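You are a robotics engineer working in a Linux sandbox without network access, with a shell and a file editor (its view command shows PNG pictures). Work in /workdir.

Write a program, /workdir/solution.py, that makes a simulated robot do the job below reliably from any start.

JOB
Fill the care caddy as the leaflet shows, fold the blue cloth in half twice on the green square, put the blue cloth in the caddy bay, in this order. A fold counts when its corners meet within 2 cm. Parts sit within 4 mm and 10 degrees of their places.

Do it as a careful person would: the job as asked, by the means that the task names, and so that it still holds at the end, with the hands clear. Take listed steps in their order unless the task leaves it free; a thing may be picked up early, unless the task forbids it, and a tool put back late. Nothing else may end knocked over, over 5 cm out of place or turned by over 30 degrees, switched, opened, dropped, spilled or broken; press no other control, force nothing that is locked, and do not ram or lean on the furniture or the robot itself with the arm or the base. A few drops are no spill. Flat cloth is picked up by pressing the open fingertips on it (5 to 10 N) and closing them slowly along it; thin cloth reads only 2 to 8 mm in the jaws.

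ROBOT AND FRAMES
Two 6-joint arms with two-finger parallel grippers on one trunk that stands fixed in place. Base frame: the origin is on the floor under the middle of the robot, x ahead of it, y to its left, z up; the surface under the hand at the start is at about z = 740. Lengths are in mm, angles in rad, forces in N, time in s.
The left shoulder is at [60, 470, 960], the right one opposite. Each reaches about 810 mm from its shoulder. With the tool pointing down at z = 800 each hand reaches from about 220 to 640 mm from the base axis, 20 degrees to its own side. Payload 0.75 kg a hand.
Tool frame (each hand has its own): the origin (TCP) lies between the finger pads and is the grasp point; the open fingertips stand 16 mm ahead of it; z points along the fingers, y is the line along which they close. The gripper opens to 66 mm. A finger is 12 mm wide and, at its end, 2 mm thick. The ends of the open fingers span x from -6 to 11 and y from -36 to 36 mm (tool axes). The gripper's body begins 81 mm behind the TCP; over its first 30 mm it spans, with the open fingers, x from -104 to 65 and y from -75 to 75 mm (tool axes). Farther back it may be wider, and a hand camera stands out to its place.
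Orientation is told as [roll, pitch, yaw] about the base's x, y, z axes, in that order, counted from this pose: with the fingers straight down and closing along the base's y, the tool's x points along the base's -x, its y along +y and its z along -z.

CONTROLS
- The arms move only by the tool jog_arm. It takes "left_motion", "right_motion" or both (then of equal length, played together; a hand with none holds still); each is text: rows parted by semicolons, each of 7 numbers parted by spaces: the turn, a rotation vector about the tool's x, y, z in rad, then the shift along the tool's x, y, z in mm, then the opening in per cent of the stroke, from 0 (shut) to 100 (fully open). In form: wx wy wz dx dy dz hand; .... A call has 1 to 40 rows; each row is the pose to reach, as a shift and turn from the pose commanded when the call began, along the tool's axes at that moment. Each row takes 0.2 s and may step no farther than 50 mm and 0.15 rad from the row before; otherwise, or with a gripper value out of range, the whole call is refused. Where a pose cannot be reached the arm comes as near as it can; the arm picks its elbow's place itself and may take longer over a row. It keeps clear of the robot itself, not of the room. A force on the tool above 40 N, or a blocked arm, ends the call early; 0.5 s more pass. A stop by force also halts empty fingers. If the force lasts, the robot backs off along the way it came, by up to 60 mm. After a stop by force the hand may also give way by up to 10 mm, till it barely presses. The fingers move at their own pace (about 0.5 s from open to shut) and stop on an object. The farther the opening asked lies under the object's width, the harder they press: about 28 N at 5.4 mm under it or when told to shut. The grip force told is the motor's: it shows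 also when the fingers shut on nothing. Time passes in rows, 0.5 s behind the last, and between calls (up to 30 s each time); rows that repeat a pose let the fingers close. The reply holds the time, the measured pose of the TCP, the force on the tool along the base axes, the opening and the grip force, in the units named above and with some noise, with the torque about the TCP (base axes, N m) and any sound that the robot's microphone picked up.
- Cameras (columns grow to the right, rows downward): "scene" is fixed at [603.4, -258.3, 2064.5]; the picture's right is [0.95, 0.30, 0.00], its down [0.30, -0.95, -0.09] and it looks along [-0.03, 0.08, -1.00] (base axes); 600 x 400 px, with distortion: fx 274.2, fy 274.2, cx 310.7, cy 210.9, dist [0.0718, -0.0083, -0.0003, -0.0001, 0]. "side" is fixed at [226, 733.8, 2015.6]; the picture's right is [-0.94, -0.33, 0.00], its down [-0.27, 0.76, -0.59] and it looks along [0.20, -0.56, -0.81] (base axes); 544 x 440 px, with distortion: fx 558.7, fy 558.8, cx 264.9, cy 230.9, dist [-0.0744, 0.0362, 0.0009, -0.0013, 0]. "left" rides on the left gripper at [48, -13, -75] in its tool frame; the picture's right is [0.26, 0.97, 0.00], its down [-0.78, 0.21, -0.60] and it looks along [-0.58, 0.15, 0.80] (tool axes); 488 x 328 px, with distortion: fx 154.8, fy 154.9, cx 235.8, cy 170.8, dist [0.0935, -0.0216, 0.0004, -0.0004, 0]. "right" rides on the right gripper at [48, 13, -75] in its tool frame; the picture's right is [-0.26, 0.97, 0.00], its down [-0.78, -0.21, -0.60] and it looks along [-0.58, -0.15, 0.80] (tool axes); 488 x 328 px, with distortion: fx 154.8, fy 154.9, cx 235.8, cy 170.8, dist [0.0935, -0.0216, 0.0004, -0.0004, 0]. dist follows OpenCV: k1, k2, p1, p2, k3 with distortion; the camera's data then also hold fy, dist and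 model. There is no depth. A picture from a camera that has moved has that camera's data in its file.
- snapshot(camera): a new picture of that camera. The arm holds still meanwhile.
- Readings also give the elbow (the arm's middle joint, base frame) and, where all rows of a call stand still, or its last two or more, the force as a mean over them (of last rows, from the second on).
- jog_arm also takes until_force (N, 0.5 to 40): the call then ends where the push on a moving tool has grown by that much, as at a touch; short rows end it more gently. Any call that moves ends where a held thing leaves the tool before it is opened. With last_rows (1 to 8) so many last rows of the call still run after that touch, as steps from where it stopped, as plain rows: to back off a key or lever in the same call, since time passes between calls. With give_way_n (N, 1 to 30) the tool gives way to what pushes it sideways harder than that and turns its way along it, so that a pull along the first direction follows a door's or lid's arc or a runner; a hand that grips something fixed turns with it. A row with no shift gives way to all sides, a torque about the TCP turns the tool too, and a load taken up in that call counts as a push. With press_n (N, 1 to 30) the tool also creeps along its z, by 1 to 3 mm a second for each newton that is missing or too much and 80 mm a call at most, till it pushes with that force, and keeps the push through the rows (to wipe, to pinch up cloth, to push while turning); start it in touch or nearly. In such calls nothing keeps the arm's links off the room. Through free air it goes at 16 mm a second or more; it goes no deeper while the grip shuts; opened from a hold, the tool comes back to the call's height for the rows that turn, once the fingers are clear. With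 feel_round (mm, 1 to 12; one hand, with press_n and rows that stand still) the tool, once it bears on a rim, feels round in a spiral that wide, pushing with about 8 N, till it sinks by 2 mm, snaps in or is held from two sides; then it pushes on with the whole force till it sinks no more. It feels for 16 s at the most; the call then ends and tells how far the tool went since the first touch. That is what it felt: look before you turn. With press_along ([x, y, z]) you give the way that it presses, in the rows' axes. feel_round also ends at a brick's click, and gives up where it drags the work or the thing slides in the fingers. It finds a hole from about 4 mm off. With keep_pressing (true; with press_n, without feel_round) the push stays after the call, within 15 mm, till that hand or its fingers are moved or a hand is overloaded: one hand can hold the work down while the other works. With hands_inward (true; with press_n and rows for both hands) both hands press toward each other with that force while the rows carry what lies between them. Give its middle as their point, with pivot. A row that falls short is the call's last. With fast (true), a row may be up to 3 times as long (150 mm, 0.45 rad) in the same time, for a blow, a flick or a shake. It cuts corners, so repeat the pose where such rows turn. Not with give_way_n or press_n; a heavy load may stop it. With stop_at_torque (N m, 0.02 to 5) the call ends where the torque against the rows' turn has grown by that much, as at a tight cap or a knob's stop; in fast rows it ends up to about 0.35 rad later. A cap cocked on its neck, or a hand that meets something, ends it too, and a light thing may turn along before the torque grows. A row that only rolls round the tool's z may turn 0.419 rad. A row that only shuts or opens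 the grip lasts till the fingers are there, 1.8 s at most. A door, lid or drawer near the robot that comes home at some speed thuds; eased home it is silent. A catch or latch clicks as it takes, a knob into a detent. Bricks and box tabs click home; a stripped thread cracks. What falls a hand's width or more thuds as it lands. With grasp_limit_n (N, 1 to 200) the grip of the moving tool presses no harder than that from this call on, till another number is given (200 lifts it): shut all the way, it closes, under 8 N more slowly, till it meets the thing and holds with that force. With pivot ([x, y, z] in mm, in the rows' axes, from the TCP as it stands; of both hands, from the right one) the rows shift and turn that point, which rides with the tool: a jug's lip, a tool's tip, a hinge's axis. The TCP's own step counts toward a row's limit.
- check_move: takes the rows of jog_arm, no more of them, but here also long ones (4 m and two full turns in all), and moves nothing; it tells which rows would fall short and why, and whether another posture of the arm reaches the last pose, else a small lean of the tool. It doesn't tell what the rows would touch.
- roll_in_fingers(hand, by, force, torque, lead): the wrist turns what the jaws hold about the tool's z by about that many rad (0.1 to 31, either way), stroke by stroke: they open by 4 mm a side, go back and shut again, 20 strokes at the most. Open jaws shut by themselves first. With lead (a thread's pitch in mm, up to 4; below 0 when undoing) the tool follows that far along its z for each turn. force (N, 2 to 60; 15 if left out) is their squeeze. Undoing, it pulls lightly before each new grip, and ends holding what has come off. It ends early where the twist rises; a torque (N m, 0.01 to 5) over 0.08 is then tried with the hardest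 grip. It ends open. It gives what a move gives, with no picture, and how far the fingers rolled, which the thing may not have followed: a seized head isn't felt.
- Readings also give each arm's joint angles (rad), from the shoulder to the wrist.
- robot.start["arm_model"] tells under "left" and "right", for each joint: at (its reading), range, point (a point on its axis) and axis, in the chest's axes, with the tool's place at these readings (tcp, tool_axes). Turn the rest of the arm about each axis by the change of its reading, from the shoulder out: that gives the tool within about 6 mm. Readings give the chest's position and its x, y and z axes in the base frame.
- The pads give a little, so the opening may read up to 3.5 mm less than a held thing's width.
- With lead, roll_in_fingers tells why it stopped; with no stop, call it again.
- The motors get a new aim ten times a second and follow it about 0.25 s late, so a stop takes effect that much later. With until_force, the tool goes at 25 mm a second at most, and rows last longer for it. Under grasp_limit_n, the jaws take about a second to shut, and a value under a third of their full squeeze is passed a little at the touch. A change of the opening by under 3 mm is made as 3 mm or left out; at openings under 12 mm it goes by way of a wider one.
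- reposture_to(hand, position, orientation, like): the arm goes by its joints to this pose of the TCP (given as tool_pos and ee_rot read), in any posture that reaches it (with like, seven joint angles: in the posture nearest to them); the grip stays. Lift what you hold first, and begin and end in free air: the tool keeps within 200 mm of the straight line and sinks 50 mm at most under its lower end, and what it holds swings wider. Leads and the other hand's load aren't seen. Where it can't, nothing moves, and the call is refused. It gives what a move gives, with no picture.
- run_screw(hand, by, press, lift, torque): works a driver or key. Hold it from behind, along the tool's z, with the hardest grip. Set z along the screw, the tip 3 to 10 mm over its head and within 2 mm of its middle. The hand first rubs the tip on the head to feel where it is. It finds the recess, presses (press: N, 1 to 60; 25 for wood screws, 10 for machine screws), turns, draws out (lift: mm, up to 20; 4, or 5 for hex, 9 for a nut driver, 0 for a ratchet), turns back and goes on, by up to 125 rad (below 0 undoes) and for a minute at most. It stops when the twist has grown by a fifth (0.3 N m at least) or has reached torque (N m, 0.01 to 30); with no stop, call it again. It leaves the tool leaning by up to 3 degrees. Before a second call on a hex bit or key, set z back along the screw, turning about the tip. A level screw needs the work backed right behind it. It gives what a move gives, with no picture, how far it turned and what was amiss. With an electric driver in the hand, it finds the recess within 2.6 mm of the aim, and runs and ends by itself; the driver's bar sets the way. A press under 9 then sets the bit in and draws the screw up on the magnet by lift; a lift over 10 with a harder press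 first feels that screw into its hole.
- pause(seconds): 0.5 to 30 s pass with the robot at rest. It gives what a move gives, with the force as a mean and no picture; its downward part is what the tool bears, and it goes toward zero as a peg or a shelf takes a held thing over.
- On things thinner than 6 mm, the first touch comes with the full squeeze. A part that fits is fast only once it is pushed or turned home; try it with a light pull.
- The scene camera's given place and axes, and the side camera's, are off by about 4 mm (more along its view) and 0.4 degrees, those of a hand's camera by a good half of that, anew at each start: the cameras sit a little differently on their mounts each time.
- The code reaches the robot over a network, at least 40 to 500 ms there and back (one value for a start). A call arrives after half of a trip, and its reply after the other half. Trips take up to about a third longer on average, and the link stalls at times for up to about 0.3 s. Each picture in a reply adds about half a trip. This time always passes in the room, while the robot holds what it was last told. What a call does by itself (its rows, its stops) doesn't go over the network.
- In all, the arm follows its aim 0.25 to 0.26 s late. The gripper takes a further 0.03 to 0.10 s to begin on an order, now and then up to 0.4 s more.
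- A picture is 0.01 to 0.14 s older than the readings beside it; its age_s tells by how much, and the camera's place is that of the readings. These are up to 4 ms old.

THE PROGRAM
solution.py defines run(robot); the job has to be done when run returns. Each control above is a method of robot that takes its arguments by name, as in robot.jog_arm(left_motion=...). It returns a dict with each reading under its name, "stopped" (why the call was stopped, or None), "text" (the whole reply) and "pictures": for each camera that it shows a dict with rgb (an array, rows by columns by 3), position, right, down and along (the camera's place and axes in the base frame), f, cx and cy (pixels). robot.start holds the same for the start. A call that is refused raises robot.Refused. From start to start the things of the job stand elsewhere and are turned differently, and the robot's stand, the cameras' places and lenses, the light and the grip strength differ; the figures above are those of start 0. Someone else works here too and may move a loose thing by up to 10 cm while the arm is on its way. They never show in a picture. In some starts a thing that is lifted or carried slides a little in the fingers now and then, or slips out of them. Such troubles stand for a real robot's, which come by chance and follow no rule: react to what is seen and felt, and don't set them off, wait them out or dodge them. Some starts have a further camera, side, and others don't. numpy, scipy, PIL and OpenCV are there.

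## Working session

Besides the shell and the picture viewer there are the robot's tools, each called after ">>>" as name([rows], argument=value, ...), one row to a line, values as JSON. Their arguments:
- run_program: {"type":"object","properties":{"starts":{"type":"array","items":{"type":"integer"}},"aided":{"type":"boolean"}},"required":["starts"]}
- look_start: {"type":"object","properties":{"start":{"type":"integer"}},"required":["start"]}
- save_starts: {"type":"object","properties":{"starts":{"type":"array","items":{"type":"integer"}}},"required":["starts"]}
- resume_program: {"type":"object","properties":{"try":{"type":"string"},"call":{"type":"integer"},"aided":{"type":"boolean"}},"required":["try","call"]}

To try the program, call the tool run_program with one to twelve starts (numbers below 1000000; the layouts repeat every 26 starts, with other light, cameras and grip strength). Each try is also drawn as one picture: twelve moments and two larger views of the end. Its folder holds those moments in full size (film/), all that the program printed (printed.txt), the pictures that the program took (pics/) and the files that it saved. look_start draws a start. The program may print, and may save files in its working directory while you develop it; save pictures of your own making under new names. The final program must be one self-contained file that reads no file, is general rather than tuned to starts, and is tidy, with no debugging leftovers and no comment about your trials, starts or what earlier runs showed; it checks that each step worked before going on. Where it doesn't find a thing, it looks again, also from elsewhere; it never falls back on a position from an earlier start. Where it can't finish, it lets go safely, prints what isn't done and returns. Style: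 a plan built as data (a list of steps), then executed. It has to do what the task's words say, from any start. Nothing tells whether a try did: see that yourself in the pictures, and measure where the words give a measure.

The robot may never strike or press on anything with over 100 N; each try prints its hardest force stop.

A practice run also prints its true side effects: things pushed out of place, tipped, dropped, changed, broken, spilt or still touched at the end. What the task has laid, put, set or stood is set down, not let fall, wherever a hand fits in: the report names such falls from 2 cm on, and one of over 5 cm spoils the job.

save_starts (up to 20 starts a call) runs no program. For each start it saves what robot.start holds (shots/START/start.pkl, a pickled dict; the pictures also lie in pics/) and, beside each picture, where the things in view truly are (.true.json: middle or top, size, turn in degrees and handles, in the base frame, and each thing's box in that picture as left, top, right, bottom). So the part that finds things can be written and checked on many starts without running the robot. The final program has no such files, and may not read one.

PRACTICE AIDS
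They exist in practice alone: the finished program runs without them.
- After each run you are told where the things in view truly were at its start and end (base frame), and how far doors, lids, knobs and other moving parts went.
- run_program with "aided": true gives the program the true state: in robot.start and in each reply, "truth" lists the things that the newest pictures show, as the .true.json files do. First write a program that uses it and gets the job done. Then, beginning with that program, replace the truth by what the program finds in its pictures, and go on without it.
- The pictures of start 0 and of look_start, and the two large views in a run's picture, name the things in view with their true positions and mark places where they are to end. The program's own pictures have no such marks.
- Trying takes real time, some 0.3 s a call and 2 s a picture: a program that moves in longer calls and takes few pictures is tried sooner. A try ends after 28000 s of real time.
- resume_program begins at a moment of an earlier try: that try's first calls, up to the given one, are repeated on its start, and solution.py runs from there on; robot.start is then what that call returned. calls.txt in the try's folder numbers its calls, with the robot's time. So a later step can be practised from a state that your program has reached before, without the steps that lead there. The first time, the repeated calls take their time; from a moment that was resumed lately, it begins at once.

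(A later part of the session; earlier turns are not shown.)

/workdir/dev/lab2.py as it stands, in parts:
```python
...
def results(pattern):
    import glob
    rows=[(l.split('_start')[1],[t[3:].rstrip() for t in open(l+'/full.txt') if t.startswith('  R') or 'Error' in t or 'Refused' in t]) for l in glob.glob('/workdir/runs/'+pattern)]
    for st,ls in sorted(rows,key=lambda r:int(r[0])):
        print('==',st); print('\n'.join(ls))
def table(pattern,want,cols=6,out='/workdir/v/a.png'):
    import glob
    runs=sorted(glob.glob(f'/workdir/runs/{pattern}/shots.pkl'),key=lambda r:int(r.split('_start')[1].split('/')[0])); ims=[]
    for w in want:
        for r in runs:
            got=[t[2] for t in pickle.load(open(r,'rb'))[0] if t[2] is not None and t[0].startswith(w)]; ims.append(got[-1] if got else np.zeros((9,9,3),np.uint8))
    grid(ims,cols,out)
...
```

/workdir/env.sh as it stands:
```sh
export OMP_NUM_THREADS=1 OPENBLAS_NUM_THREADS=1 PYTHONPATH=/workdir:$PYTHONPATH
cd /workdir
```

>>> run_program(starts=[1,5,7,8,18,24,27,31,33,34,44,50], aided=true)

```text
start 1: the program ran to its end; ended at 250 s after 93 calls; force stops 0; side effects: none; picture: runs/079_start1/film.png
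truly, at the start (base frame, mm): grease tub middle [318.0, 280.0, 764.0], turned 23.0 degrees; oil bottle middle [314.0, 113.0, 785.0], turned -151.0 degrees; red nozzle brush middle [277.0, -146.0, 793.0], turned -61.0 degrees; yellow nozzle brush middle [325.0, -76.0, 793.0], turned -124.0 degrees; purple nozzle brush middle [327.0, 33.0, 793.0], turned -76.0 degrees; grease tub lid middle [275.0, 195.0, 746.0], turned 81.0 degrees; oil bottle cap middle [294.0, -17.0, 749.0], turned 88.0 degrees; blue cloth middle [452.0, -188.0, 741.0], its own corners [[265.0, -106.0, 741.0], [363.0, -365.0, 741.0], [630.0, -271.0, 741.0], [529.0, -8.0, 743.0]], 100% lying open; green square top [527.0, -515.0, 740.0], turned 90.0 degrees; caddy bay top [462.0, 100.0, 744.0], turned 90.0 degrees; care caddy middle [462.0, 155.0, 750.0], turned -90.0 degrees
truly, at the end (base frame, mm): grease tub middle [318.0, 280.0, 764.0], turned 23.0 degrees; oil bottle middle [314.0, 113.0, 785.0], turned -151.0 degrees; red nozzle brush middle [277.0, -146.0, 793.0], turned -61.0 degrees; yellow nozzle brush middle [325.0, -76.0, 793.0], turned -124.0 degrees; purple nozzle brush middle [327.0, 33.0, 793.0], turned -76.0 degrees; grease tub lid middle [275.0, 195.0, 746.0], turned 81.0 degrees; oil bottle cap middle [294.0, -17.0, 749.0], turned 88.0 degrees; blue cloth middle [369.0, -533.0, 745.0], its own corners [[308.0, -587.0, 748.0], [312.0, -592.0, 741.0], [301.0, -593.0, 741.0], [303.0, -586.0, 759.0]], 30% lying open; green square top [527.0, -515.0, 740.0], turned 90.0 degrees; caddy bay top [462.0, 100.0, 744.0], turned 90.0 degrees; seal tin middle [422.0, 717.0, 750.0], turned -78.0 degrees; care caddy middle [462.0, 155.0, 750.0], turned -90.0 degrees; fuse carton middle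 [512.0, 713.0, 750.0], turned -96.0 degrees; white spares box right front ear middle [430.0, 820.0, 741.0], turned to -0.0 degrees (shut 90.0, open 0.0)
truly, parts that move: white spares box right front ear turns from 90 (shut) to 0 (open) degrees: -0 at the start, -0 to -0 on the way, -0 at the end

start 5: the program ran to its end; ended at 226 s after 92 calls; force stops 0; side effects: none; picture: runs/079_start5/film.png
truly, at the start (base frame, mm): grease tub middle [310.0, 216.0, 764.0], turned 100.0 degrees; oil bottle middle [394.0, -87.0, 785.0], turned 147.0 degrees; red nozzle brush middle [308.0, -87.0, 793.0], turned -75.0 degrees; yellow nozzle brush middle [391.0, -194.0, 793.0], turned -64.0 degrees; purple nozzle brush middle [361.0, 33.0, 793.0], turned -57.0 degrees; grease tub lid middle [294.0, 75.0, 746.0], turned 90.0 degrees; oil bottle cap middle [338.0, -228.0, 749.0], turned 133.0 degrees; blue cloth middle [576.0, -182.0, 741.0], its own corners [[425.0, -46.0, 751.0], [438.0, -324.0, 741.0], [720.0, -314.0, 741.0], [704.0, -33.0, 743.0]], 100% lying open; green square top [577.0, -565.0, 740.0], turned 90.0 degrees; caddy bay top [512.0, 50.0, 744.0], turned 90.0 degrees; care caddy middle [512.0, 105.0, 750.0], turned -90.0 degrees
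truly, at the end (base frame, mm): grease tub middle [310.0, 216.0, 764.0], turned 100.0 degrees; oil bottle middle [394.0, -87.0, 785.0], turned 147.0 degrees; red nozzle brush middle [308.0, -87.0, 793.0], turned -75.0 degrees; yellow nozzle brush middle [391.0, -194.0, 793.0], turned -64.0 degrees; purple nozzle brush middle [361.0, 33.0, 793.0], turned -57.0 degrees; grease tub lid middle [294.0, 75.0, 746.0], turned 90.0 degrees; oil bottle cap middle [338.0, -228.0, 749.0], turned 133.0 degrees; blue cloth middle [382.0, -538.0, 746.0], its own corners [[313.0, -596.0, 745.0], [328.0, -578.0, 741.0], [311.0, -578.0, 741.0], [301.0, -593.0, 754.0]], 32% lying open; green square top [577.0, -565.0, 740.0], turned 90.0 degrees; caddy bay top [512.0, 50.0, 744.0], turned 90.0 degrees; seal tin middle [472.0, 667.0, 750.0], turned -78.0 degrees; fuse carton middle [562.0, 663.0, 750.0], turned -96.0 degrees; white spares box right front ear middle [480.0, 770.0, 741.0], turned to -0.0 degrees (shut 90.0, open 0.0); care caddy middle [512.0, 105.0, 750.0], turned -90.0 degrees; filter cartridge middle [652.0, 668.0, 750.0], turned -90.0 degrees
truly, parts that move: white spares box right front ear turns from 90 (shut) to 0 (open) degrees: -0 at the start, -0 to -0 on the way, -0 at the end

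start 7: the program ran to its end; ended at 181 s after 68 calls; force stops 0; side effects: none; picture: runs/079_start7/film.png
truly, at the start (base frame, mm): grease tub middle [356.0, 228.0, 764.0], turned 39.0 degrees; oil bottle middle [407.0, 60.0, 785.0], turned 23.0 degrees; red nozzle brush middle [392.0, -102.0, 793.0], turned -92.0 degrees; yellow nozzle brush middle [427.0, -226.0, 793.0], turned -94.0 degrees; purple nozzle brush middle [388.0, -36.0, 793.0], turned -79.0 degrees; grease tub lid middle [385.0, 130.0, 746.0], turned -162.0 degrees; oil bottle cap middle [409.0, -152.0, 749.0], turned 113.0 degrees; blue cloth middle [618.0, -195.0, 741.0], its own corners [[468.0, -53.0, 741.0], [476.0, -334.0, 741.0], [759.0, -332.0, 741.0], [752.0, -51.0, 743.0]], 100% lying open; green square top [627.0, -565.0, 740.0], turned 90.0 degrees; caddy bay top [562.0, 50.0, 744.0], turned 90.0 degrees; care caddy middle [562.0, 105.0, 750.0], turned -90.0 degrees
truly, at the end (base frame, mm): grease tub middle [356.0, 228.0, 764.0], turned 39.0 degrees; oil bottle middle [407.0, 60.0, 785.0], turned 23.0 degrees; red nozzle brush middle [392.0, -102.0, 793.0], turned -92.0 degrees; yellow nozzle brush middle [427.0, -226.0, 793.0], turned -94.0 degrees; purple nozzle brush middle [388.0, -36.0, 793.0], turned -79.0 degrees; grease tub lid middle [385.0, 130.0, 746.0], turned -162.0 degrees; oil bottle cap middle [409.0, -152.0, 749.0], turned 113.0 degrees; blue cloth middle [413.0, -460.0, 748.0], its own corners [[366.0, -310.0, 741.0], [345.0, -591.0, 741.0], [455.0, -558.0, 751.0], [371.0, -317.0, 744.0]], 42% lying open; green square top [627.0, -565.0, 740.0], turned 90.0 degrees; caddy bay top [562.0, 50.0, 744.0], turned 90.0 degrees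; seal tin middle [522.0, 667.0, 750.0], turned -78.0 degrees; fuse carton middle [612.0, 663.0, 750.0], turned -96.0 degrees
truly, parts that move: white spares box right front ear turns from 90 (shut) to 0 (open) degrees: -0 at the start, -0 to -0 on the way, -0 at the end

start 8: the program ran to its end; ended at 248 s after 93 calls; force stops 0; side effects: none; picture: runs/079_start8/film.png
truly, at the start (base frame, mm): grease tub middle [379.0, 282.0, 764.0], turned 115.0 degrees; oil bottle middle [372.0, -158.0, 785.0], turned 141.0 degrees; red nozzle brush middle [346.0, 0.0, 793.0], turned -84.0 degrees; yellow nozzle brush middle [412.0, -78.0, 793.0], turned -108.0 degrees; purple nozzle brush middle [459.0, -55.0, 793.0], turned -61.0 degrees; grease tub lid middle [375.0, 120.0, 746.0], turned 73.0 degrees; oil bottle cap middle [383.0, 200.0, 749.0], turned 123.0 degrees; blue cloth middle [621.0, -150.0, 741.0], its own corners [[481.0, 2.0, 741.0], [470.0, -280.0, 741.0], [753.0, -295.0, 741.0], [764.0, -15.0, 743.0]], 100% lying open; green square top [627.0, -515.0, 740.0], turned 90.0 degrees; caddy bay top [562.0, 100.0, 744.0], turned 90.0 degrees; care caddy middle [562.0, 155.0, 750.0], turned -90.0 degrees
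truly, at the end (base frame, mm): grease tub middle [379.0, 282.0, 764.0], turned 115.0 degrees; oil bottle middle [372.0, -158.0, 785.0], turned 141.0 degrees; red nozzle brush middle [346.0, 0.0, 793.0], turned -84.0 degrees; yellow nozzle brush middle [412.0, -78.0, 793.0], turned -108.0 degrees; purple nozzle brush middle [459.0, -55.0, 793.0], turned -61.0 degrees; grease tub lid middle [375.0, 120.0, 746.0], turned 73.0 degrees; oil bottle cap middle [383.0, 200.0, 749.0], turned 123.0 degrees; blue cloth middle [404.0, -530.0, 750.0], its own corners [[344.0, -595.0, 747.0], [351.0, -585.0, 741.0], [343.0, -581.0, 741.0], [339.0, -598.0, 752.0]], 29% lying open; green square top [627.0, -515.0, 740.0], turned 90.0 degrees; caddy bay top [562.0, 100.0, 744.0], turned 90.0 degrees; seal tin middle [522.0, 718.0, 750.0], turned -78.0 degrees; care caddy middle [562.0, 155.0, 750.0], turned -90.0 degrees; fuse carton middle [612.0, 713.0, 750.0], turned -96.0 degrees

start 18: the program ran to its end; ended at 271 s after 105 calls; force stops 0; side effects: none; picture: runs/079_start18/film.png
truly, at the start (base frame, mm): grease tub middle [316.0, 222.0, 764.0], turned -99.0 degrees; oil bottle middle [379.0, -41.0, 785.0], turned 152.0 degrees; red nozzle brush middle [286.0, -123.0, 793.0], turned -121.0 degrees; yellow nozzle brush middle [343.0, -230.0, 793.0], turned -63.0 degrees; purple nozzle brush middle [282.0, -62.0, 793.0], turned -103.0 degrees; grease tub lid middle [363.0, 36.0, 746.0], turned 99.0 degrees; oil bottle cap middle [374.0, 186.0, 749.0], turned 131.0 degrees; blue cloth middle [495.0, -223.0, 741.0], its own corners [[364.0, -64.0, 741.0], [336.0, -344.0, 741.0], [618.0, -376.0, 741.0], [645.0, -97.0, 743.0]], 100% lying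 open; green square top [577.0, -565.0, 740.0], turned 90.0 degrees; caddy bay top [512.0, 50.0, 744.0], turned 90.0 degrees; care caddy middle [512.0, 105.0, 750.0], turned -90.0 degrees
truly, at the end (base frame, mm): grease tub middle [316.0, 222.0, 764.0], turned -99.0 degrees; oil bottle middle [379.0, -41.0, 785.0], turned 152.0 degrees; red nozzle brush middle [286.0, -123.0, 793.0], turned -121.0 degrees; yellow nozzle brush middle [343.0, -230.0, 793.0], turned -63.0 degrees; purple nozzle brush middle [282.0, -62.0, 793.0], turned -103.0 degrees; grease tub lid middle [363.0, 36.0, 746.0], turned 99.0 degrees; oil bottle cap middle [374.0, 186.0, 749.0], turned 131.0 degrees; blue cloth middle [335.0, -485.0, 751.0], its own corners [[310.0, -558.0, 764.0], [285.0, -546.0, 741.0], [282.0, -552.0, 743.0], [293.0, -549.0, 762.0]], 26% lying open; green square top [577.0, -565.0, 740.0], turned 90.0 degrees; caddy bay top [512.0, 50.0, 744.0], turned 90.0 degrees; seal tin middle [472.0, 667.0, 750.0], turned -78.0 degrees; fuse carton middle [562.0, 663.0, 750.0], turned -96.0 degrees; white spares box right front ear middle [480.0, 770.0, 741.0], turned to -0.0 degrees (shut 90.0, open 0.0); care caddy middle [512.0, 105.0, 750.0], turned -90.0 degrees; filter cartridge middle [652.0, 668.0, 750.0], turned -90.0 degrees
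truly, parts that move: white spares box right front ear turns from 90 (shut) to 0 (open) degrees: -0 at the start, -0 to -0 on the way, -0 at the end

start 24: the program ran to its end; ended at 175 s after 60 calls; force stops 0; side effects: none; picture: runs/079_start24/film.png
truly, at the start (base frame, mm): grease tub middle [373.0, 199.0, 764.0], turned 75.0 degrees; oil bottle middle [365.0, 24.0, 785.0], turned -178.0 degrees; red nozzle brush middle [331.0, -69.0, 793.0], turned -57.0 degrees; yellow nozzle brush middle [345.0, -159.0, 793.0], turned -97.0 degrees; purple nozzle brush middle [284.0, -88.0, 793.0], turned -58.0 degrees; grease tub lid middle [318.0, 100.0, 746.0], turned 104.0 degrees; oil bottle cap middle [329.0, -208.0, 749.0], turned 140.0 degrees; blue cloth middle [506.0, -219.0, 741.0], its own corners [[357.0, -76.0, 741.0], [363.0, -357.0, 741.0], [646.0, -356.0, 741.0], [641.0, -76.0, 743.0]], 100% lying open; green square top [577.0, -565.0, 740.0], turned 90.0 degrees; caddy bay top [512.0, 50.0, 744.0], turned 90.0 degrees; care caddy middle [512.0, 105.0, 750.0], turned -90.0 degrees; caddy leaflet middle [747.0, 32.0, 873.0], turned -91.0 degrees
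truly, at the end (base frame, mm): grease tub middle [373.0, 199.0, 764.0], turned 75.0 degrees; oil bottle middle [365.0, 24.0, 785.0], turned -178.0 degrees; red nozzle brush middle [331.0, -69.0, 793.0], turned -57.0 degrees; yellow nozzle brush middle [345.0, -159.0, 793.0], turned -97.0 degrees; purple nozzle brush middle [284.0, -88.0, 793.0], turned -58.0 degrees; grease tub lid middle [318.0, 100.0, 746.0], turned 104.0 degrees; oil bottle cap middle [329.0, -210.0, 749.0], turned -81.0 degrees; blue cloth middle [373.0, -459.0, 747.0], its own corners [[314.0, -311.0, 741.0], [318.0, -593.0, 741.0], [415.0, -563.0, 746.0], [315.0, -321.0, 745.0]], 42% lying open; green square top [577.0, -565.0, 740.0], turned 90.0 degrees; caddy bay top [512.0, 50.0, 744.0], turned 90.0 degrees; seal tin middle [472.0, 667.0, 750.0], turned -78.0 degrees; fuse carton middle [562.0, 663.0, 750.0], turned -96.0 degrees; care caddy middle [512.0, 105.0, 750.0], turned -90.0 degrees
truly, parts that move: white spares box right front ear turns from 90 (shut) to 0 (open) degrees: -0 at the start, -0 to -0 on the way, -0 at the end

start 27: the program ran to its end; ended at 289 s after 110 calls; force stops 0; side effects: none; picture: runs/079_start27/film.png
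truly, at the start (base frame, mm): grease tub middle [318.0, 280.0, 764.0], turned 23.0 degrees; oil bottle middle [314.0, 113.0, 785.0], turned -151.0 degrees; red nozzle brush middle [277.0, -146.0, 793.0], turned -61.0 degrees; yellow nozzle brush middle [325.0, -76.0, 793.0], turned -124.0 degrees; purple nozzle brush middle [327.0, 33.0, 793.0], turned -76.0 degrees; grease tub lid middle [275.0, 195.0, 746.0], turned 81.0 degrees; oil bottle cap middle [294.0, -17.0, 749.0], turned 88.0 degrees; blue cloth middle [452.0, -188.0, 741.0], its own corners [[265.0, -106.0, 741.0], [363.0, -365.0, 741.0], [630.0, -271.0, 741.0], [529.0, -8.0, 743.0]], 100% lying open; green square top [527.0, -515.0, 740.0], turned 90.0 degrees; caddy bay top [462.0, 100.0, 744.0], turned 90.0 degrees; care caddy middle [462.0, 155.0, 750.0], turned -90.0 degrees
truly, at the end (base frame, mm): grease tub middle [318.0, 280.0, 764.0], turned 23.0 degrees; oil bottle middle [314.0, 113.0, 785.0], turned -151.0 degrees; red nozzle brush middle [277.0, -146.0, 793.0], turned -61.0 degrees; yellow nozzle brush middle [325.0, -76.0, 793.0], turned -124.0 degrees; purple nozzle brush middle [327.0, 33.0, 793.0], turned -76.0 degrees; grease tub lid middle [275.0, 195.0, 746.0], turned 81.0 degrees; oil bottle cap middle [294.0, -17.0, 749.0], turned 88.0 degrees; blue cloth middle [361.0, -513.0, 746.0], its own corners [[301.0, -560.0, 747.0], [296.0, -559.0, 741.0], [282.0, -558.0, 741.0], [282.0, -551.0, 753.0]], 30% lying open; green square top [527.0, -515.0, 740.0], turned 90.0 degrees; caddy bay top [462.0, 100.0, 744.0], turned 90.0 degrees; seal tin middle [422.0, 717.0, 750.0], turned -78.0 degrees; care caddy middle [462.0, 155.0, 750.0], turned -90.0 degrees; fuse carton middle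 [512.0, 713.0, 750.0], turned -96.0 degrees; filter cartridge middle [602.0, 718.0, 750.0], turned -90.0 degrees
truly, parts that move: white spares box right front ear turns from 90 (shut) to 0 (open) degrees: -0 at the start, -0 to -0 on the way, -0 at the end

start 31: the program ran to its end; ended at 261 s after 103 calls; force stops 0; side effects: none; picture: runs/079_start31/film.png
truly, at the start (base frame, mm): grease tub middle [310.0, 216.0, 764.0], turned 100.0 degrees; oil bottle middle [394.0, -87.0, 785.0], turned 147.0 degrees; red nozzle brush middle [308.0, -87.0, 793.0], turned -75.0 degrees; yellow nozzle brush middle [391.0, -194.0, 793.0], turned -64.0 degrees; purple nozzle brush middle [361.0, 33.0, 793.0], turned -57.0 degrees; grease tub lid middle [294.0, 75.0, 746.0], turned 90.0 degrees; oil bottle cap middle [338.0, -228.0, 749.0], turned 133.0 degrees; blue cloth middle [576.0, -182.0, 741.0], its own corners [[425.0, -46.0, 751.0], [438.0, -324.0, 741.0], [720.0, -314.0, 741.0], [704.0, -33.0, 743.0]], 100% lying open; green square top [577.0, -565.0, 740.0], turned 90.0 degrees; caddy bay top [512.0, 50.0, 744.0], turned 90.0 degrees; care caddy middle [512.0, 105.0, 750.0], turned -90.0 degrees
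truly, at the end (base frame, mm): grease tub middle [310.0, 216.0, 764.0], turned 100.0 degrees; oil bottle middle [394.0, -87.0, 785.0], turned 147.0 degrees; red nozzle brush middle [308.0, -87.0, 793.0], turned -75.0 degrees; yellow nozzle brush middle [391.0, -194.0, 793.0], turned -64.0 degrees; purple nozzle brush middle [361.0, 33.0, 793.0], turned -57.0 degrees; grease tub lid middle [294.0, 75.0, 746.0], turned 90.0 degrees; oil bottle cap middle [338.0, -228.0, 749.0], turned 133.0 degrees; blue cloth middle [380.0, -541.0, 749.0], its own corners [[336.0, -610.0, 758.0], [331.0, -586.0, 741.0], [317.0, -598.0, 741.0], [313.0, -616.0, 741.0]], 26% lying open; green square top [577.0, -565.0, 740.0], turned 90.0 degrees; caddy bay top [512.0, 50.0, 744.0], turned 90.0 degrees; seal tin middle [472.0, 667.0, 750.0], turned -78.0 degrees; fuse carton middle [562.0, 663.0, 750.0], turned -96.0 degrees; care caddy middle [512.0, 105.0, 750.0], turned -90.0 degrees
truly, parts that move: white spares box right front ear turns from 90 (shut) to 0 (open) degrees: -0 at the start, -0 to -0 on the way, -0 at the end

start 33: the program ran to its end; ended at 283 s after 103 calls; force stops 0; side effects: none; picture: runs/079_start33/film.png
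truly, at the start (base frame, mm): grease tub middle [356.0, 228.0, 764.0], turned 39.0 degrees; oil bottle middle [407.0, 61.0, 785.0], turned 23.0 degrees; red nozzle brush middle [393.0, -102.0, 793.0], turned -92.0 degrees; yellow nozzle brush middle [428.0, -225.0, 793.0], turned -94.0 degrees; purple nozzle brush middle [388.0, -36.0, 793.0], turned -79.0 degrees; grease tub lid middle [385.0, 130.0, 746.0], turned -162.0 degrees; oil bottle cap middle [409.0, -152.0, 749.0], turned 113.0 degrees; blue cloth middle [618.0, -195.0, 741.0], its own corners [[468.0, -53.0, 741.0], [476.0, -334.0, 741.0], [759.0, -331.0, 741.0], [752.0, -50.0, 743.0]], 100% lying open; green square top [627.0, -565.0, 740.0], turned 90.0 degrees; caddy bay top [562.0, 50.0, 744.0], turned 90.0 degrees; care caddy middle [562.0, 105.0, 750.0], turned -90.0 degrees
truly, at the end (base frame, mm): grease tub middle [356.0, 228.0, 764.0], turned 39.0 degrees; oil bottle middle [407.0, 61.0, 785.0], turned 23.0 degrees; red nozzle brush middle [393.0, -102.0, 793.0], turned -92.0 degrees; yellow nozzle brush middle [428.0, -225.0, 793.0], turned -94.0 degrees; purple nozzle brush middle [388.0, -36.0, 793.0], turned -79.0 degrees; grease tub lid middle [385.0, 130.0, 746.0], turned -162.0 degrees; oil bottle cap middle [409.0, -152.0, 749.0], turned 113.0 degrees; blue cloth middle [405.0, -522.0, 746.0], its own corners [[346.0, -570.0, 751.0], [336.0, -571.0, 741.0], [325.0, -566.0, 741.0], [345.0, -556.0, 757.0]], 29% lying open; green square top [627.0, -565.0, 740.0], turned 90.0 degrees; caddy bay top [562.0, 50.0, 744.0], turned 90.0 degrees; seal tin middle [522.0, 668.0, 750.0], turned -78.0 degrees; fuse carton middle [612.0, 663.0, 750.0], turned -96.0 degrees; white spares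 box right front ear middle [529.0, 771.0, 741.0], turned to -0.0 degrees (shut 90.0, open 0.0)
truly, parts that move: white spares box right front ear turns from 90 (shut) to 0 (open) degrees: -0 at the start, -0 to -0 on the way, -0 at the end

start 34: the program ran to its end; ended at 289 s after 105 calls; force stops 0; side effects: none; picture: runs/079_start34/film.png
truly, at the start (base frame, mm): grease tub middle [379.0, 282.0, 764.0], turned 115.0 degrees; oil bottle middle [372.0, -158.0, 785.0], turned 141.0 degrees; red nozzle brush middle [346.0, 0.0, 793.0], turned -84.0 degrees; yellow nozzle brush middle [412.0, -78.0, 793.0], turned -108.0 degrees; purple nozzle brush middle [459.0, -55.0, 793.0], turned -61.0 degrees; grease tub lid middle [375.0, 120.0, 746.0], turned 73.0 degrees; oil bottle cap middle [383.0, 200.0, 749.0], turned 123.0 degrees; blue cloth middle [621.0, -150.0, 741.0], its own corners [[481.0, 1.0, 741.0], [470.0, -280.0, 741.0], [753.0, -296.0, 741.0], [764.0, -15.0, 743.0]], 100% lying open; green square top [627.0, -515.0, 740.0], turned 90.0 degrees; caddy bay top [562.0, 100.0, 744.0], turned 90.0 degrees; care caddy middle [562.0, 155.0, 750.0], turned -90.0 degrees
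truly, at the end (base frame, mm): grease tub middle [379.0, 282.0, 764.0], turned 115.0 degrees; oil bottle middle [372.0, -158.0, 785.0], turned 141.0 degrees; red nozzle brush middle [346.0, 0.0, 793.0], turned -84.0 degrees; yellow nozzle brush middle [412.0, -78.0, 793.0], turned -108.0 degrees; purple nozzle brush middle [459.0, -55.0, 793.0], turned -61.0 degrees; grease tub lid middle [375.0, 120.0, 746.0], turned 73.0 degrees; oil bottle cap middle [383.0, 200.0, 749.0], turned 123.0 degrees; blue cloth middle [385.0, -548.0, 748.0], its own corners [[350.0, -605.0, 771.0], [334.0, -596.0, 741.0], [317.0, -600.0, 741.0], [320.0, -612.0, 763.0]], 28% lying open; green square top [627.0, -515.0, 740.0], turned 90.0 degrees; caddy bay top [562.0, 100.0, 744.0], turned 90.0 degrees; seal tin middle [522.0, 717.0, 750.0], turned -78.0 degrees; care caddy middle [562.0, 155.0, 750.0], turned -90.0 degrees; fuse carton middle [612.0, 713.0, 750.0], turned -96.0 degrees
truly, parts that move: white spares box right front ear turns from 90 (shut) to 0 (open) degrees: -0 at the start, -0 to -0 on the way, -0 at the end

start 44: the program ran to its end; ended at 213 s after 73 calls; force stops 0; side effects: none; picture: runs/079_start44/film.png
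truly, at the start (base frame, mm): grease tub middle [316.0, 222.0, 764.0], turned -99.0 degrees; oil bottle middle [379.0, -41.0, 785.0], turned 152.0 degrees; red nozzle brush middle [286.0, -123.0, 793.0], turned -121.0 degrees; yellow nozzle brush middle [343.0, -230.0, 793.0], turned -63.0 degrees; purple nozzle brush middle [282.0, -62.0, 793.0], turned -103.0 degrees; grease tub lid middle [363.0, 36.0, 746.0], turned 99.0 degrees; oil bottle cap middle [374.0, 186.0, 749.0], turned 131.0 degrees; blue cloth middle [495.0, -223.0, 741.0], its own corners [[364.0, -64.0, 741.0], [336.0, -344.0, 741.0], [618.0, -376.0, 741.0], [645.0, -97.0, 743.0]], 100% lying open; green square top [577.0, -565.0, 740.0], turned 90.0 degrees; caddy bay top [512.0, 50.0, 744.0], turned 90.0 degrees; care caddy middle [512.0, 105.0, 750.0], turned -90.0 degrees
truly, at the end (base frame, mm): grease tub middle [316.0, 222.0, 764.0], turned -99.0 degrees; oil bottle middle [379.0, -41.0, 785.0], turned 152.0 degrees; red nozzle brush middle [286.0, -123.0, 793.0], turned -121.0 degrees; yellow nozzle brush middle [343.0, -230.0, 793.0], turned -63.0 degrees; purple nozzle brush middle [282.0, -62.0, 793.0], turned -103.0 degrees; grease tub lid middle [363.0, 36.0, 746.0], turned 99.0 degrees; oil bottle cap middle [374.0, 186.0, 749.0], turned 131.0 degrees; blue cloth middle [379.0, -525.0, 746.0], its own corners [[309.0, -576.0, 746.0], [315.0, -577.0, 741.0], [306.0, -577.0, 742.0], [307.0, -573.0, 755.0]], 28% lying open; green square top [577.0, -565.0, 740.0], turned 90.0 degrees; caddy bay top [512.0, 50.0, 744.0], turned 90.0 degrees; seal tin middle [472.0, 667.0, 750.0], turned -78.0 degrees; fuse carton middle [562.0, 663.0, 750.0], turned -96.0 degrees; care caddy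 middle [512.0, 105.0, 750.0], turned -90.0 degrees; filter cartridge middle [652.0, 668.0, 750.0], turned -90.0 degrees
truly, parts that move: white spares box right front ear turns from 90 (shut) to 0 (open) degrees: -0 at the start, -0 to -0 on the way, -0 at the end

start 50: the program ran to its end; ended at 288 s after 104 calls; force stops 0; side effects: none; picture: runs/079_start50/film.png
truly, at the start (base frame, mm): grease tub middle [373.0, 199.0, 764.0], turned 75.0 degrees; oil bottle middle [365.0, 24.0, 785.0], turned -178.0 degrees; red nozzle brush middle [331.0, -69.0, 793.0], turned -57.0 degrees; yellow nozzle brush middle [345.0, -159.0, 793.0], turned -97.0 degrees; purple nozzle brush middle [284.0, -88.0, 793.0], turned -58.0 degrees; grease tub lid middle [318.0, 100.0, 746.0], turned 104.0 degrees; oil bottle cap middle [329.0, -208.0, 749.0], turned 140.0 degrees; blue cloth middle [506.0, -219.0, 741.0], its own corners [[357.0, -76.0, 741.0], [363.0, -357.0, 741.0], [646.0, -356.0, 741.0], [641.0, -76.0, 743.0]], 100% lying open; green square top [577.0, -565.0, 740.0], turned 90.0 degrees; caddy bay top [512.0, 50.0, 744.0], turned 90.0 degrees; care caddy middle [512.0, 105.0, 750.0], turned -90.0 degrees
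truly, at the end (base frame, mm): grease tub middle [373.0, 199.0, 764.0], turned 75.0 degrees; oil bottle middle [365.0, 24.0, 785.0], turned -178.0 degrees; red nozzle brush middle [331.0, -69.0, 793.0], turned -57.0 degrees; yellow nozzle brush middle [345.0, -159.0, 793.0], turned -97.0 degrees; purple nozzle brush middle [284.0, -88.0, 793.0], turned -58.0 degrees; grease tub lid middle [318.0, 100.0, 746.0], turned 104.0 degrees; oil bottle cap middle [330.0, -212.0, 749.0], turned -76.0 degrees; blue cloth middle [376.0, -526.0, 746.0], its own corners [[317.0, -585.0, 752.0], [314.0, -560.0, 741.0], [315.0, -578.0, 741.0], [306.0, -592.0, 756.0]], 31% lying open; green square top [577.0, -565.0, 740.0], turned 90.0 degrees; caddy bay top [512.0, 50.0, 744.0], turned 90.0 degrees; seal tin middle [472.0, 668.0, 750.0], turned -78.0 degrees; care caddy middle [512.0, 105.0, 750.0], turned -90.0 degrees
truly, parts that move: white spares box right front ear turns from 90 (shut) to 0 (open) degrees: -0 at the start, -0 to -0 on the way, -0 at the end
```

```bash
cd /workdir; . ./env.sh; python -c "
from dev.lab2 import *
results('079_*'); table('079_*',('one','fix','two'))"
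```

```text
== 1
 one N1 A [-9, 7] B [-17, 23] top 30 crease [132, 126, 124, 124, 126, 128, 130] drift [8, 11] 3
 fixB w1.8 A [-11, 8] B [-6, -4] top 19 crease [132, 128, 128, 128, 130, 134, 138] drift [6, 12] 4
 fixA w2.1 A [-1, 7] B [-9, 0] top 20 crease [136, 130, 130, 130, 130, 132, 134] drift [6, 16] 2
   w 3.8 in hand [[2, -3, 2], [3, -5, 12]] slack 27
 two W2 spread 11/21 z [19, 8, 1, 1] top 32 open 0.3 ADBC [[7,-3,19],[5,2,8],[0,-6,1],[0,6,1]] drift [0, -1]
== 5
 one N2 A [-8, 4] B [-21, 0] top 19 crease [130, 126, 126, 126, 128, 126, 126] drift [12, 14] -4
 fixB w2.1 A [-10, 6] B [-8, -1] top 19 crease [130, 126, 126, 126, 130, 126, 126] drift [10, 8] -3
   w 2.3 in hand [[9, -8, 8], [0, 0, 11]] slack 29
 two W3 spread 31/34 z [14, 5, 1, 1] top 25 open 0.32 ADBC [[-16,-18,14],[-18,-6,5],[0,-8,1],[0,8,1]] drift [11, 3]
== 7
 one N3 A [6, 7] B [107, 41] top 39 crease [66, 94, 110, 124, 128, 124, 122] drift [6, 13] -4
== 8
 one N1 A [-4, 16] B [-3, 11] top 33 crease [136, 128, 126, 124, 126, 136, 138] drift [10, 10] -3
 fixA w2.1 A [2, 1] B [-3, 9] top 28 crease [138, 130, 126, 126, 126, 132, 134] drift [8, 14] -3
   w 2.4 in hand [[-5, 4, 14], [-5, 4, 12]] slack 29
 two W3 spread 18/21 z [12, 7, 1, 1] top 43 open 0.29 ADBC [[-15,-7,12],[-12,-2,7],[2,-4,1],[-2,4,1]] drift [-7, -1]
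== 18
 one N2 A [18, 17] B [-1, -8] top 31 crease [122, 126, 126, 128, 132, 138, 136] drift [1, 20] -3
 fixA w2.0 A [17, 24] B [-1, -7] top 24 crease [122, 122, 124, 130, 134, 138, 136] drift [-6, 33] -3
 fixA w2.2 A [10, 17] B [-1, -6] top 20 crease [126, 124, 126, 128, 132, 138, 138] drift [-14, 46] -1
 fixA w2.0 A [2, 16] B [-4, -4] top 18 crease [126, 122, 124, 126, 130, 136, 138] drift [-22, 58] -1
   w 2.8 in hand [[-3, -1, 4], [-9, 10, 12]] slack 8
 two W2 spread 29/36 z [22, 24, 3, 1] top 62 open 0.26 ADBC [[0,9,22],[-8,27,24],[-3,-1,3],[3,1,1]] drift [-13, -4]
== 24
 one N3 A [1, 10] B [97, 29] top 37 crease [70, 96, 112, 124, 128, 124, 122] drift [4, 12] 1
== 27
 one N2 A [-12, 10] B [-30, 9] top 17 crease [126, 124, 124, 128, 130, 124, 122] drift [9, 27] -6
 fixB w2.0 A [-19, 18] B [-6, -8] top 18 crease [124, 126, 126, 126, 130, 130, 136] drift [5, 21] -6
 fixA w2.5 A [-7, 16] B [-13, 0] top 20 crease [128, 124, 126, 128, 130, 128, 130] drift [6, 39] -9
 fixB w2.0 A [-9, 15] B [-11, 13] top 20 crease [126, 124, 124, 124, 126, 124, 126] drift [8, 38] -7
   w 2.2 in hand [[15, -14, 22], [-2, 2, 13]] slack 16
 two W2 spread 21/22 z [13, 7, 1, 1] top 39 open 0.3 ADBC [[7,-8,13],[0,12,7],[0,-7,1],[0,7,1]] drift [6, -4]
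== 31
 one N3 A [9, 19] B [-1, 28] top 44 crease [66, 108, 122, 126, 136, 142, 140] drift [0, 12] 1
 fixB w1.9 A [7, 20] B [15, -1] top 41 crease [64, 102, 116, 126, 134, 140, 138] drift [-2, 11] 1
 fixB w1.9 A [9, 18] B [-20, -7] top 33 crease [62, 98, 108, 124, 124, 122, 124] drift [0, 6] 2
 fixB w2.4 A [10, 17] B [-15, -10] top 32 crease [62, 98, 108, 124, 124, 122, 128] drift [2, 4] 4
   w 3.2 in hand [[2, -3, 21], [-6, 5, -1]] slack 25
 two W3 spread 35/35 z [1, 18, 1, 1] top 38 open 0.26 ADBC [[-24,-11,1],[-18,12,18],[-6,-7,1],[6,7,1]] drift [4, -2]
== 33
 one N1 A [-14, 9] B [-30, 39] top 35 crease [128, 126, 124, 124, 128, 126, 122] drift [14, 15] -6
 fixB w1.7 A [-19, 16] B [13, -6] top 22 crease [124, 128, 128, 128, 130, 132, 136] drift [10, 10] -6
 fixA w2.0 A [-5, 4] B [-11, 4] top 21 crease [136, 130, 130, 130, 130, 130, 132] drift [8, 24] -7
   w 3.1 in hand [[3, -4, 2], [-2, 3, 8]] slack 19
 two W2 spread 22/27 z [17, 11, 1, 1] top 41 open 0.29 ADBC [[14,13,17],[1,16,11],[2,-6,1],[-2,6,1]] drift [-1, -4]
== 34
 one N2 A [-4, 6] B [-17, 0] top 20 crease [134, 130, 130, 130, 130, 130, 132] drift [0, 10] -5
 fixB w1.9 A [-5, 6] B [-18, -3] top 21 crease [136, 130, 130, 128, 128, 126, 128] drift [-4, 4] -5
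 fixB w2.0 A [-4, 7] B [-13, -6] top 21 crease [136, 130, 130, 128, 128, 126, 128] drift [-7, -2] -4
 fixB w7.8 A [-4, 7] B [-18, -2] top 21 crease [136, 130, 130, 128, 126, 126, 128] drift [-8, -2] -5
   w 2.9 in hand [[1, -4, 3], [-8, 8, 7]] slack 29
 two W3 spread 33/45 z [23, 31, 1, 1] top 41 open 0.28 ADBC [[-15,-4,23],[-4,25,31],[-3,-8,1],[3,8,1]] drift [-6, 1]
== 44
 one N3 A [-2, 4] B [-8, 1] top 19 crease [136, 130, 130, 130, 130, 132, 136] drift [10, 16] -3
   w 3.2 in hand [[2, -6, 9], [2, -5, 12]] slack 20
 two W2 spread 9/17 z [15, 6, 2, 1] top 28 open 0.28 ADBC [[4,-4,15],[1,-2,6],[0,-4,2],[0,4,1]] drift [1, -1]
== 50
 one N1 A [-12, 15] B [-21, 31] top 37 crease [126, 124, 124, 122, 124, 124, 122] drift [3, 22] -3
 fixB w2.2 A [-14, 19] B [-10, 6] top 30 crease [124, 122, 122, 122, 122, 124, 128] drift [8, 20] 0
 fixA w2.2 A [-2, 2] B [-12, 7] top 20 crease [134, 126, 126, 124, 124, 124, 126] drift [6, 26] -1
 fixB w2.5 A [-5, 8] B [5, -4] top 18 crease [132, 126, 126, 126, 126, 130, 134] drift [6, 26] -0
   w 2.8 in hand [[2, 1, 4], [-2, 5, 9]] slack 29
 two W3 spread 33/36 z [16, 12, 1, 1] top 23 open 0.31 ADBC [[-23,-9,16],[-16,2,12],[-9,0,1],[9,0,1]] drift [-7, -9]
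```

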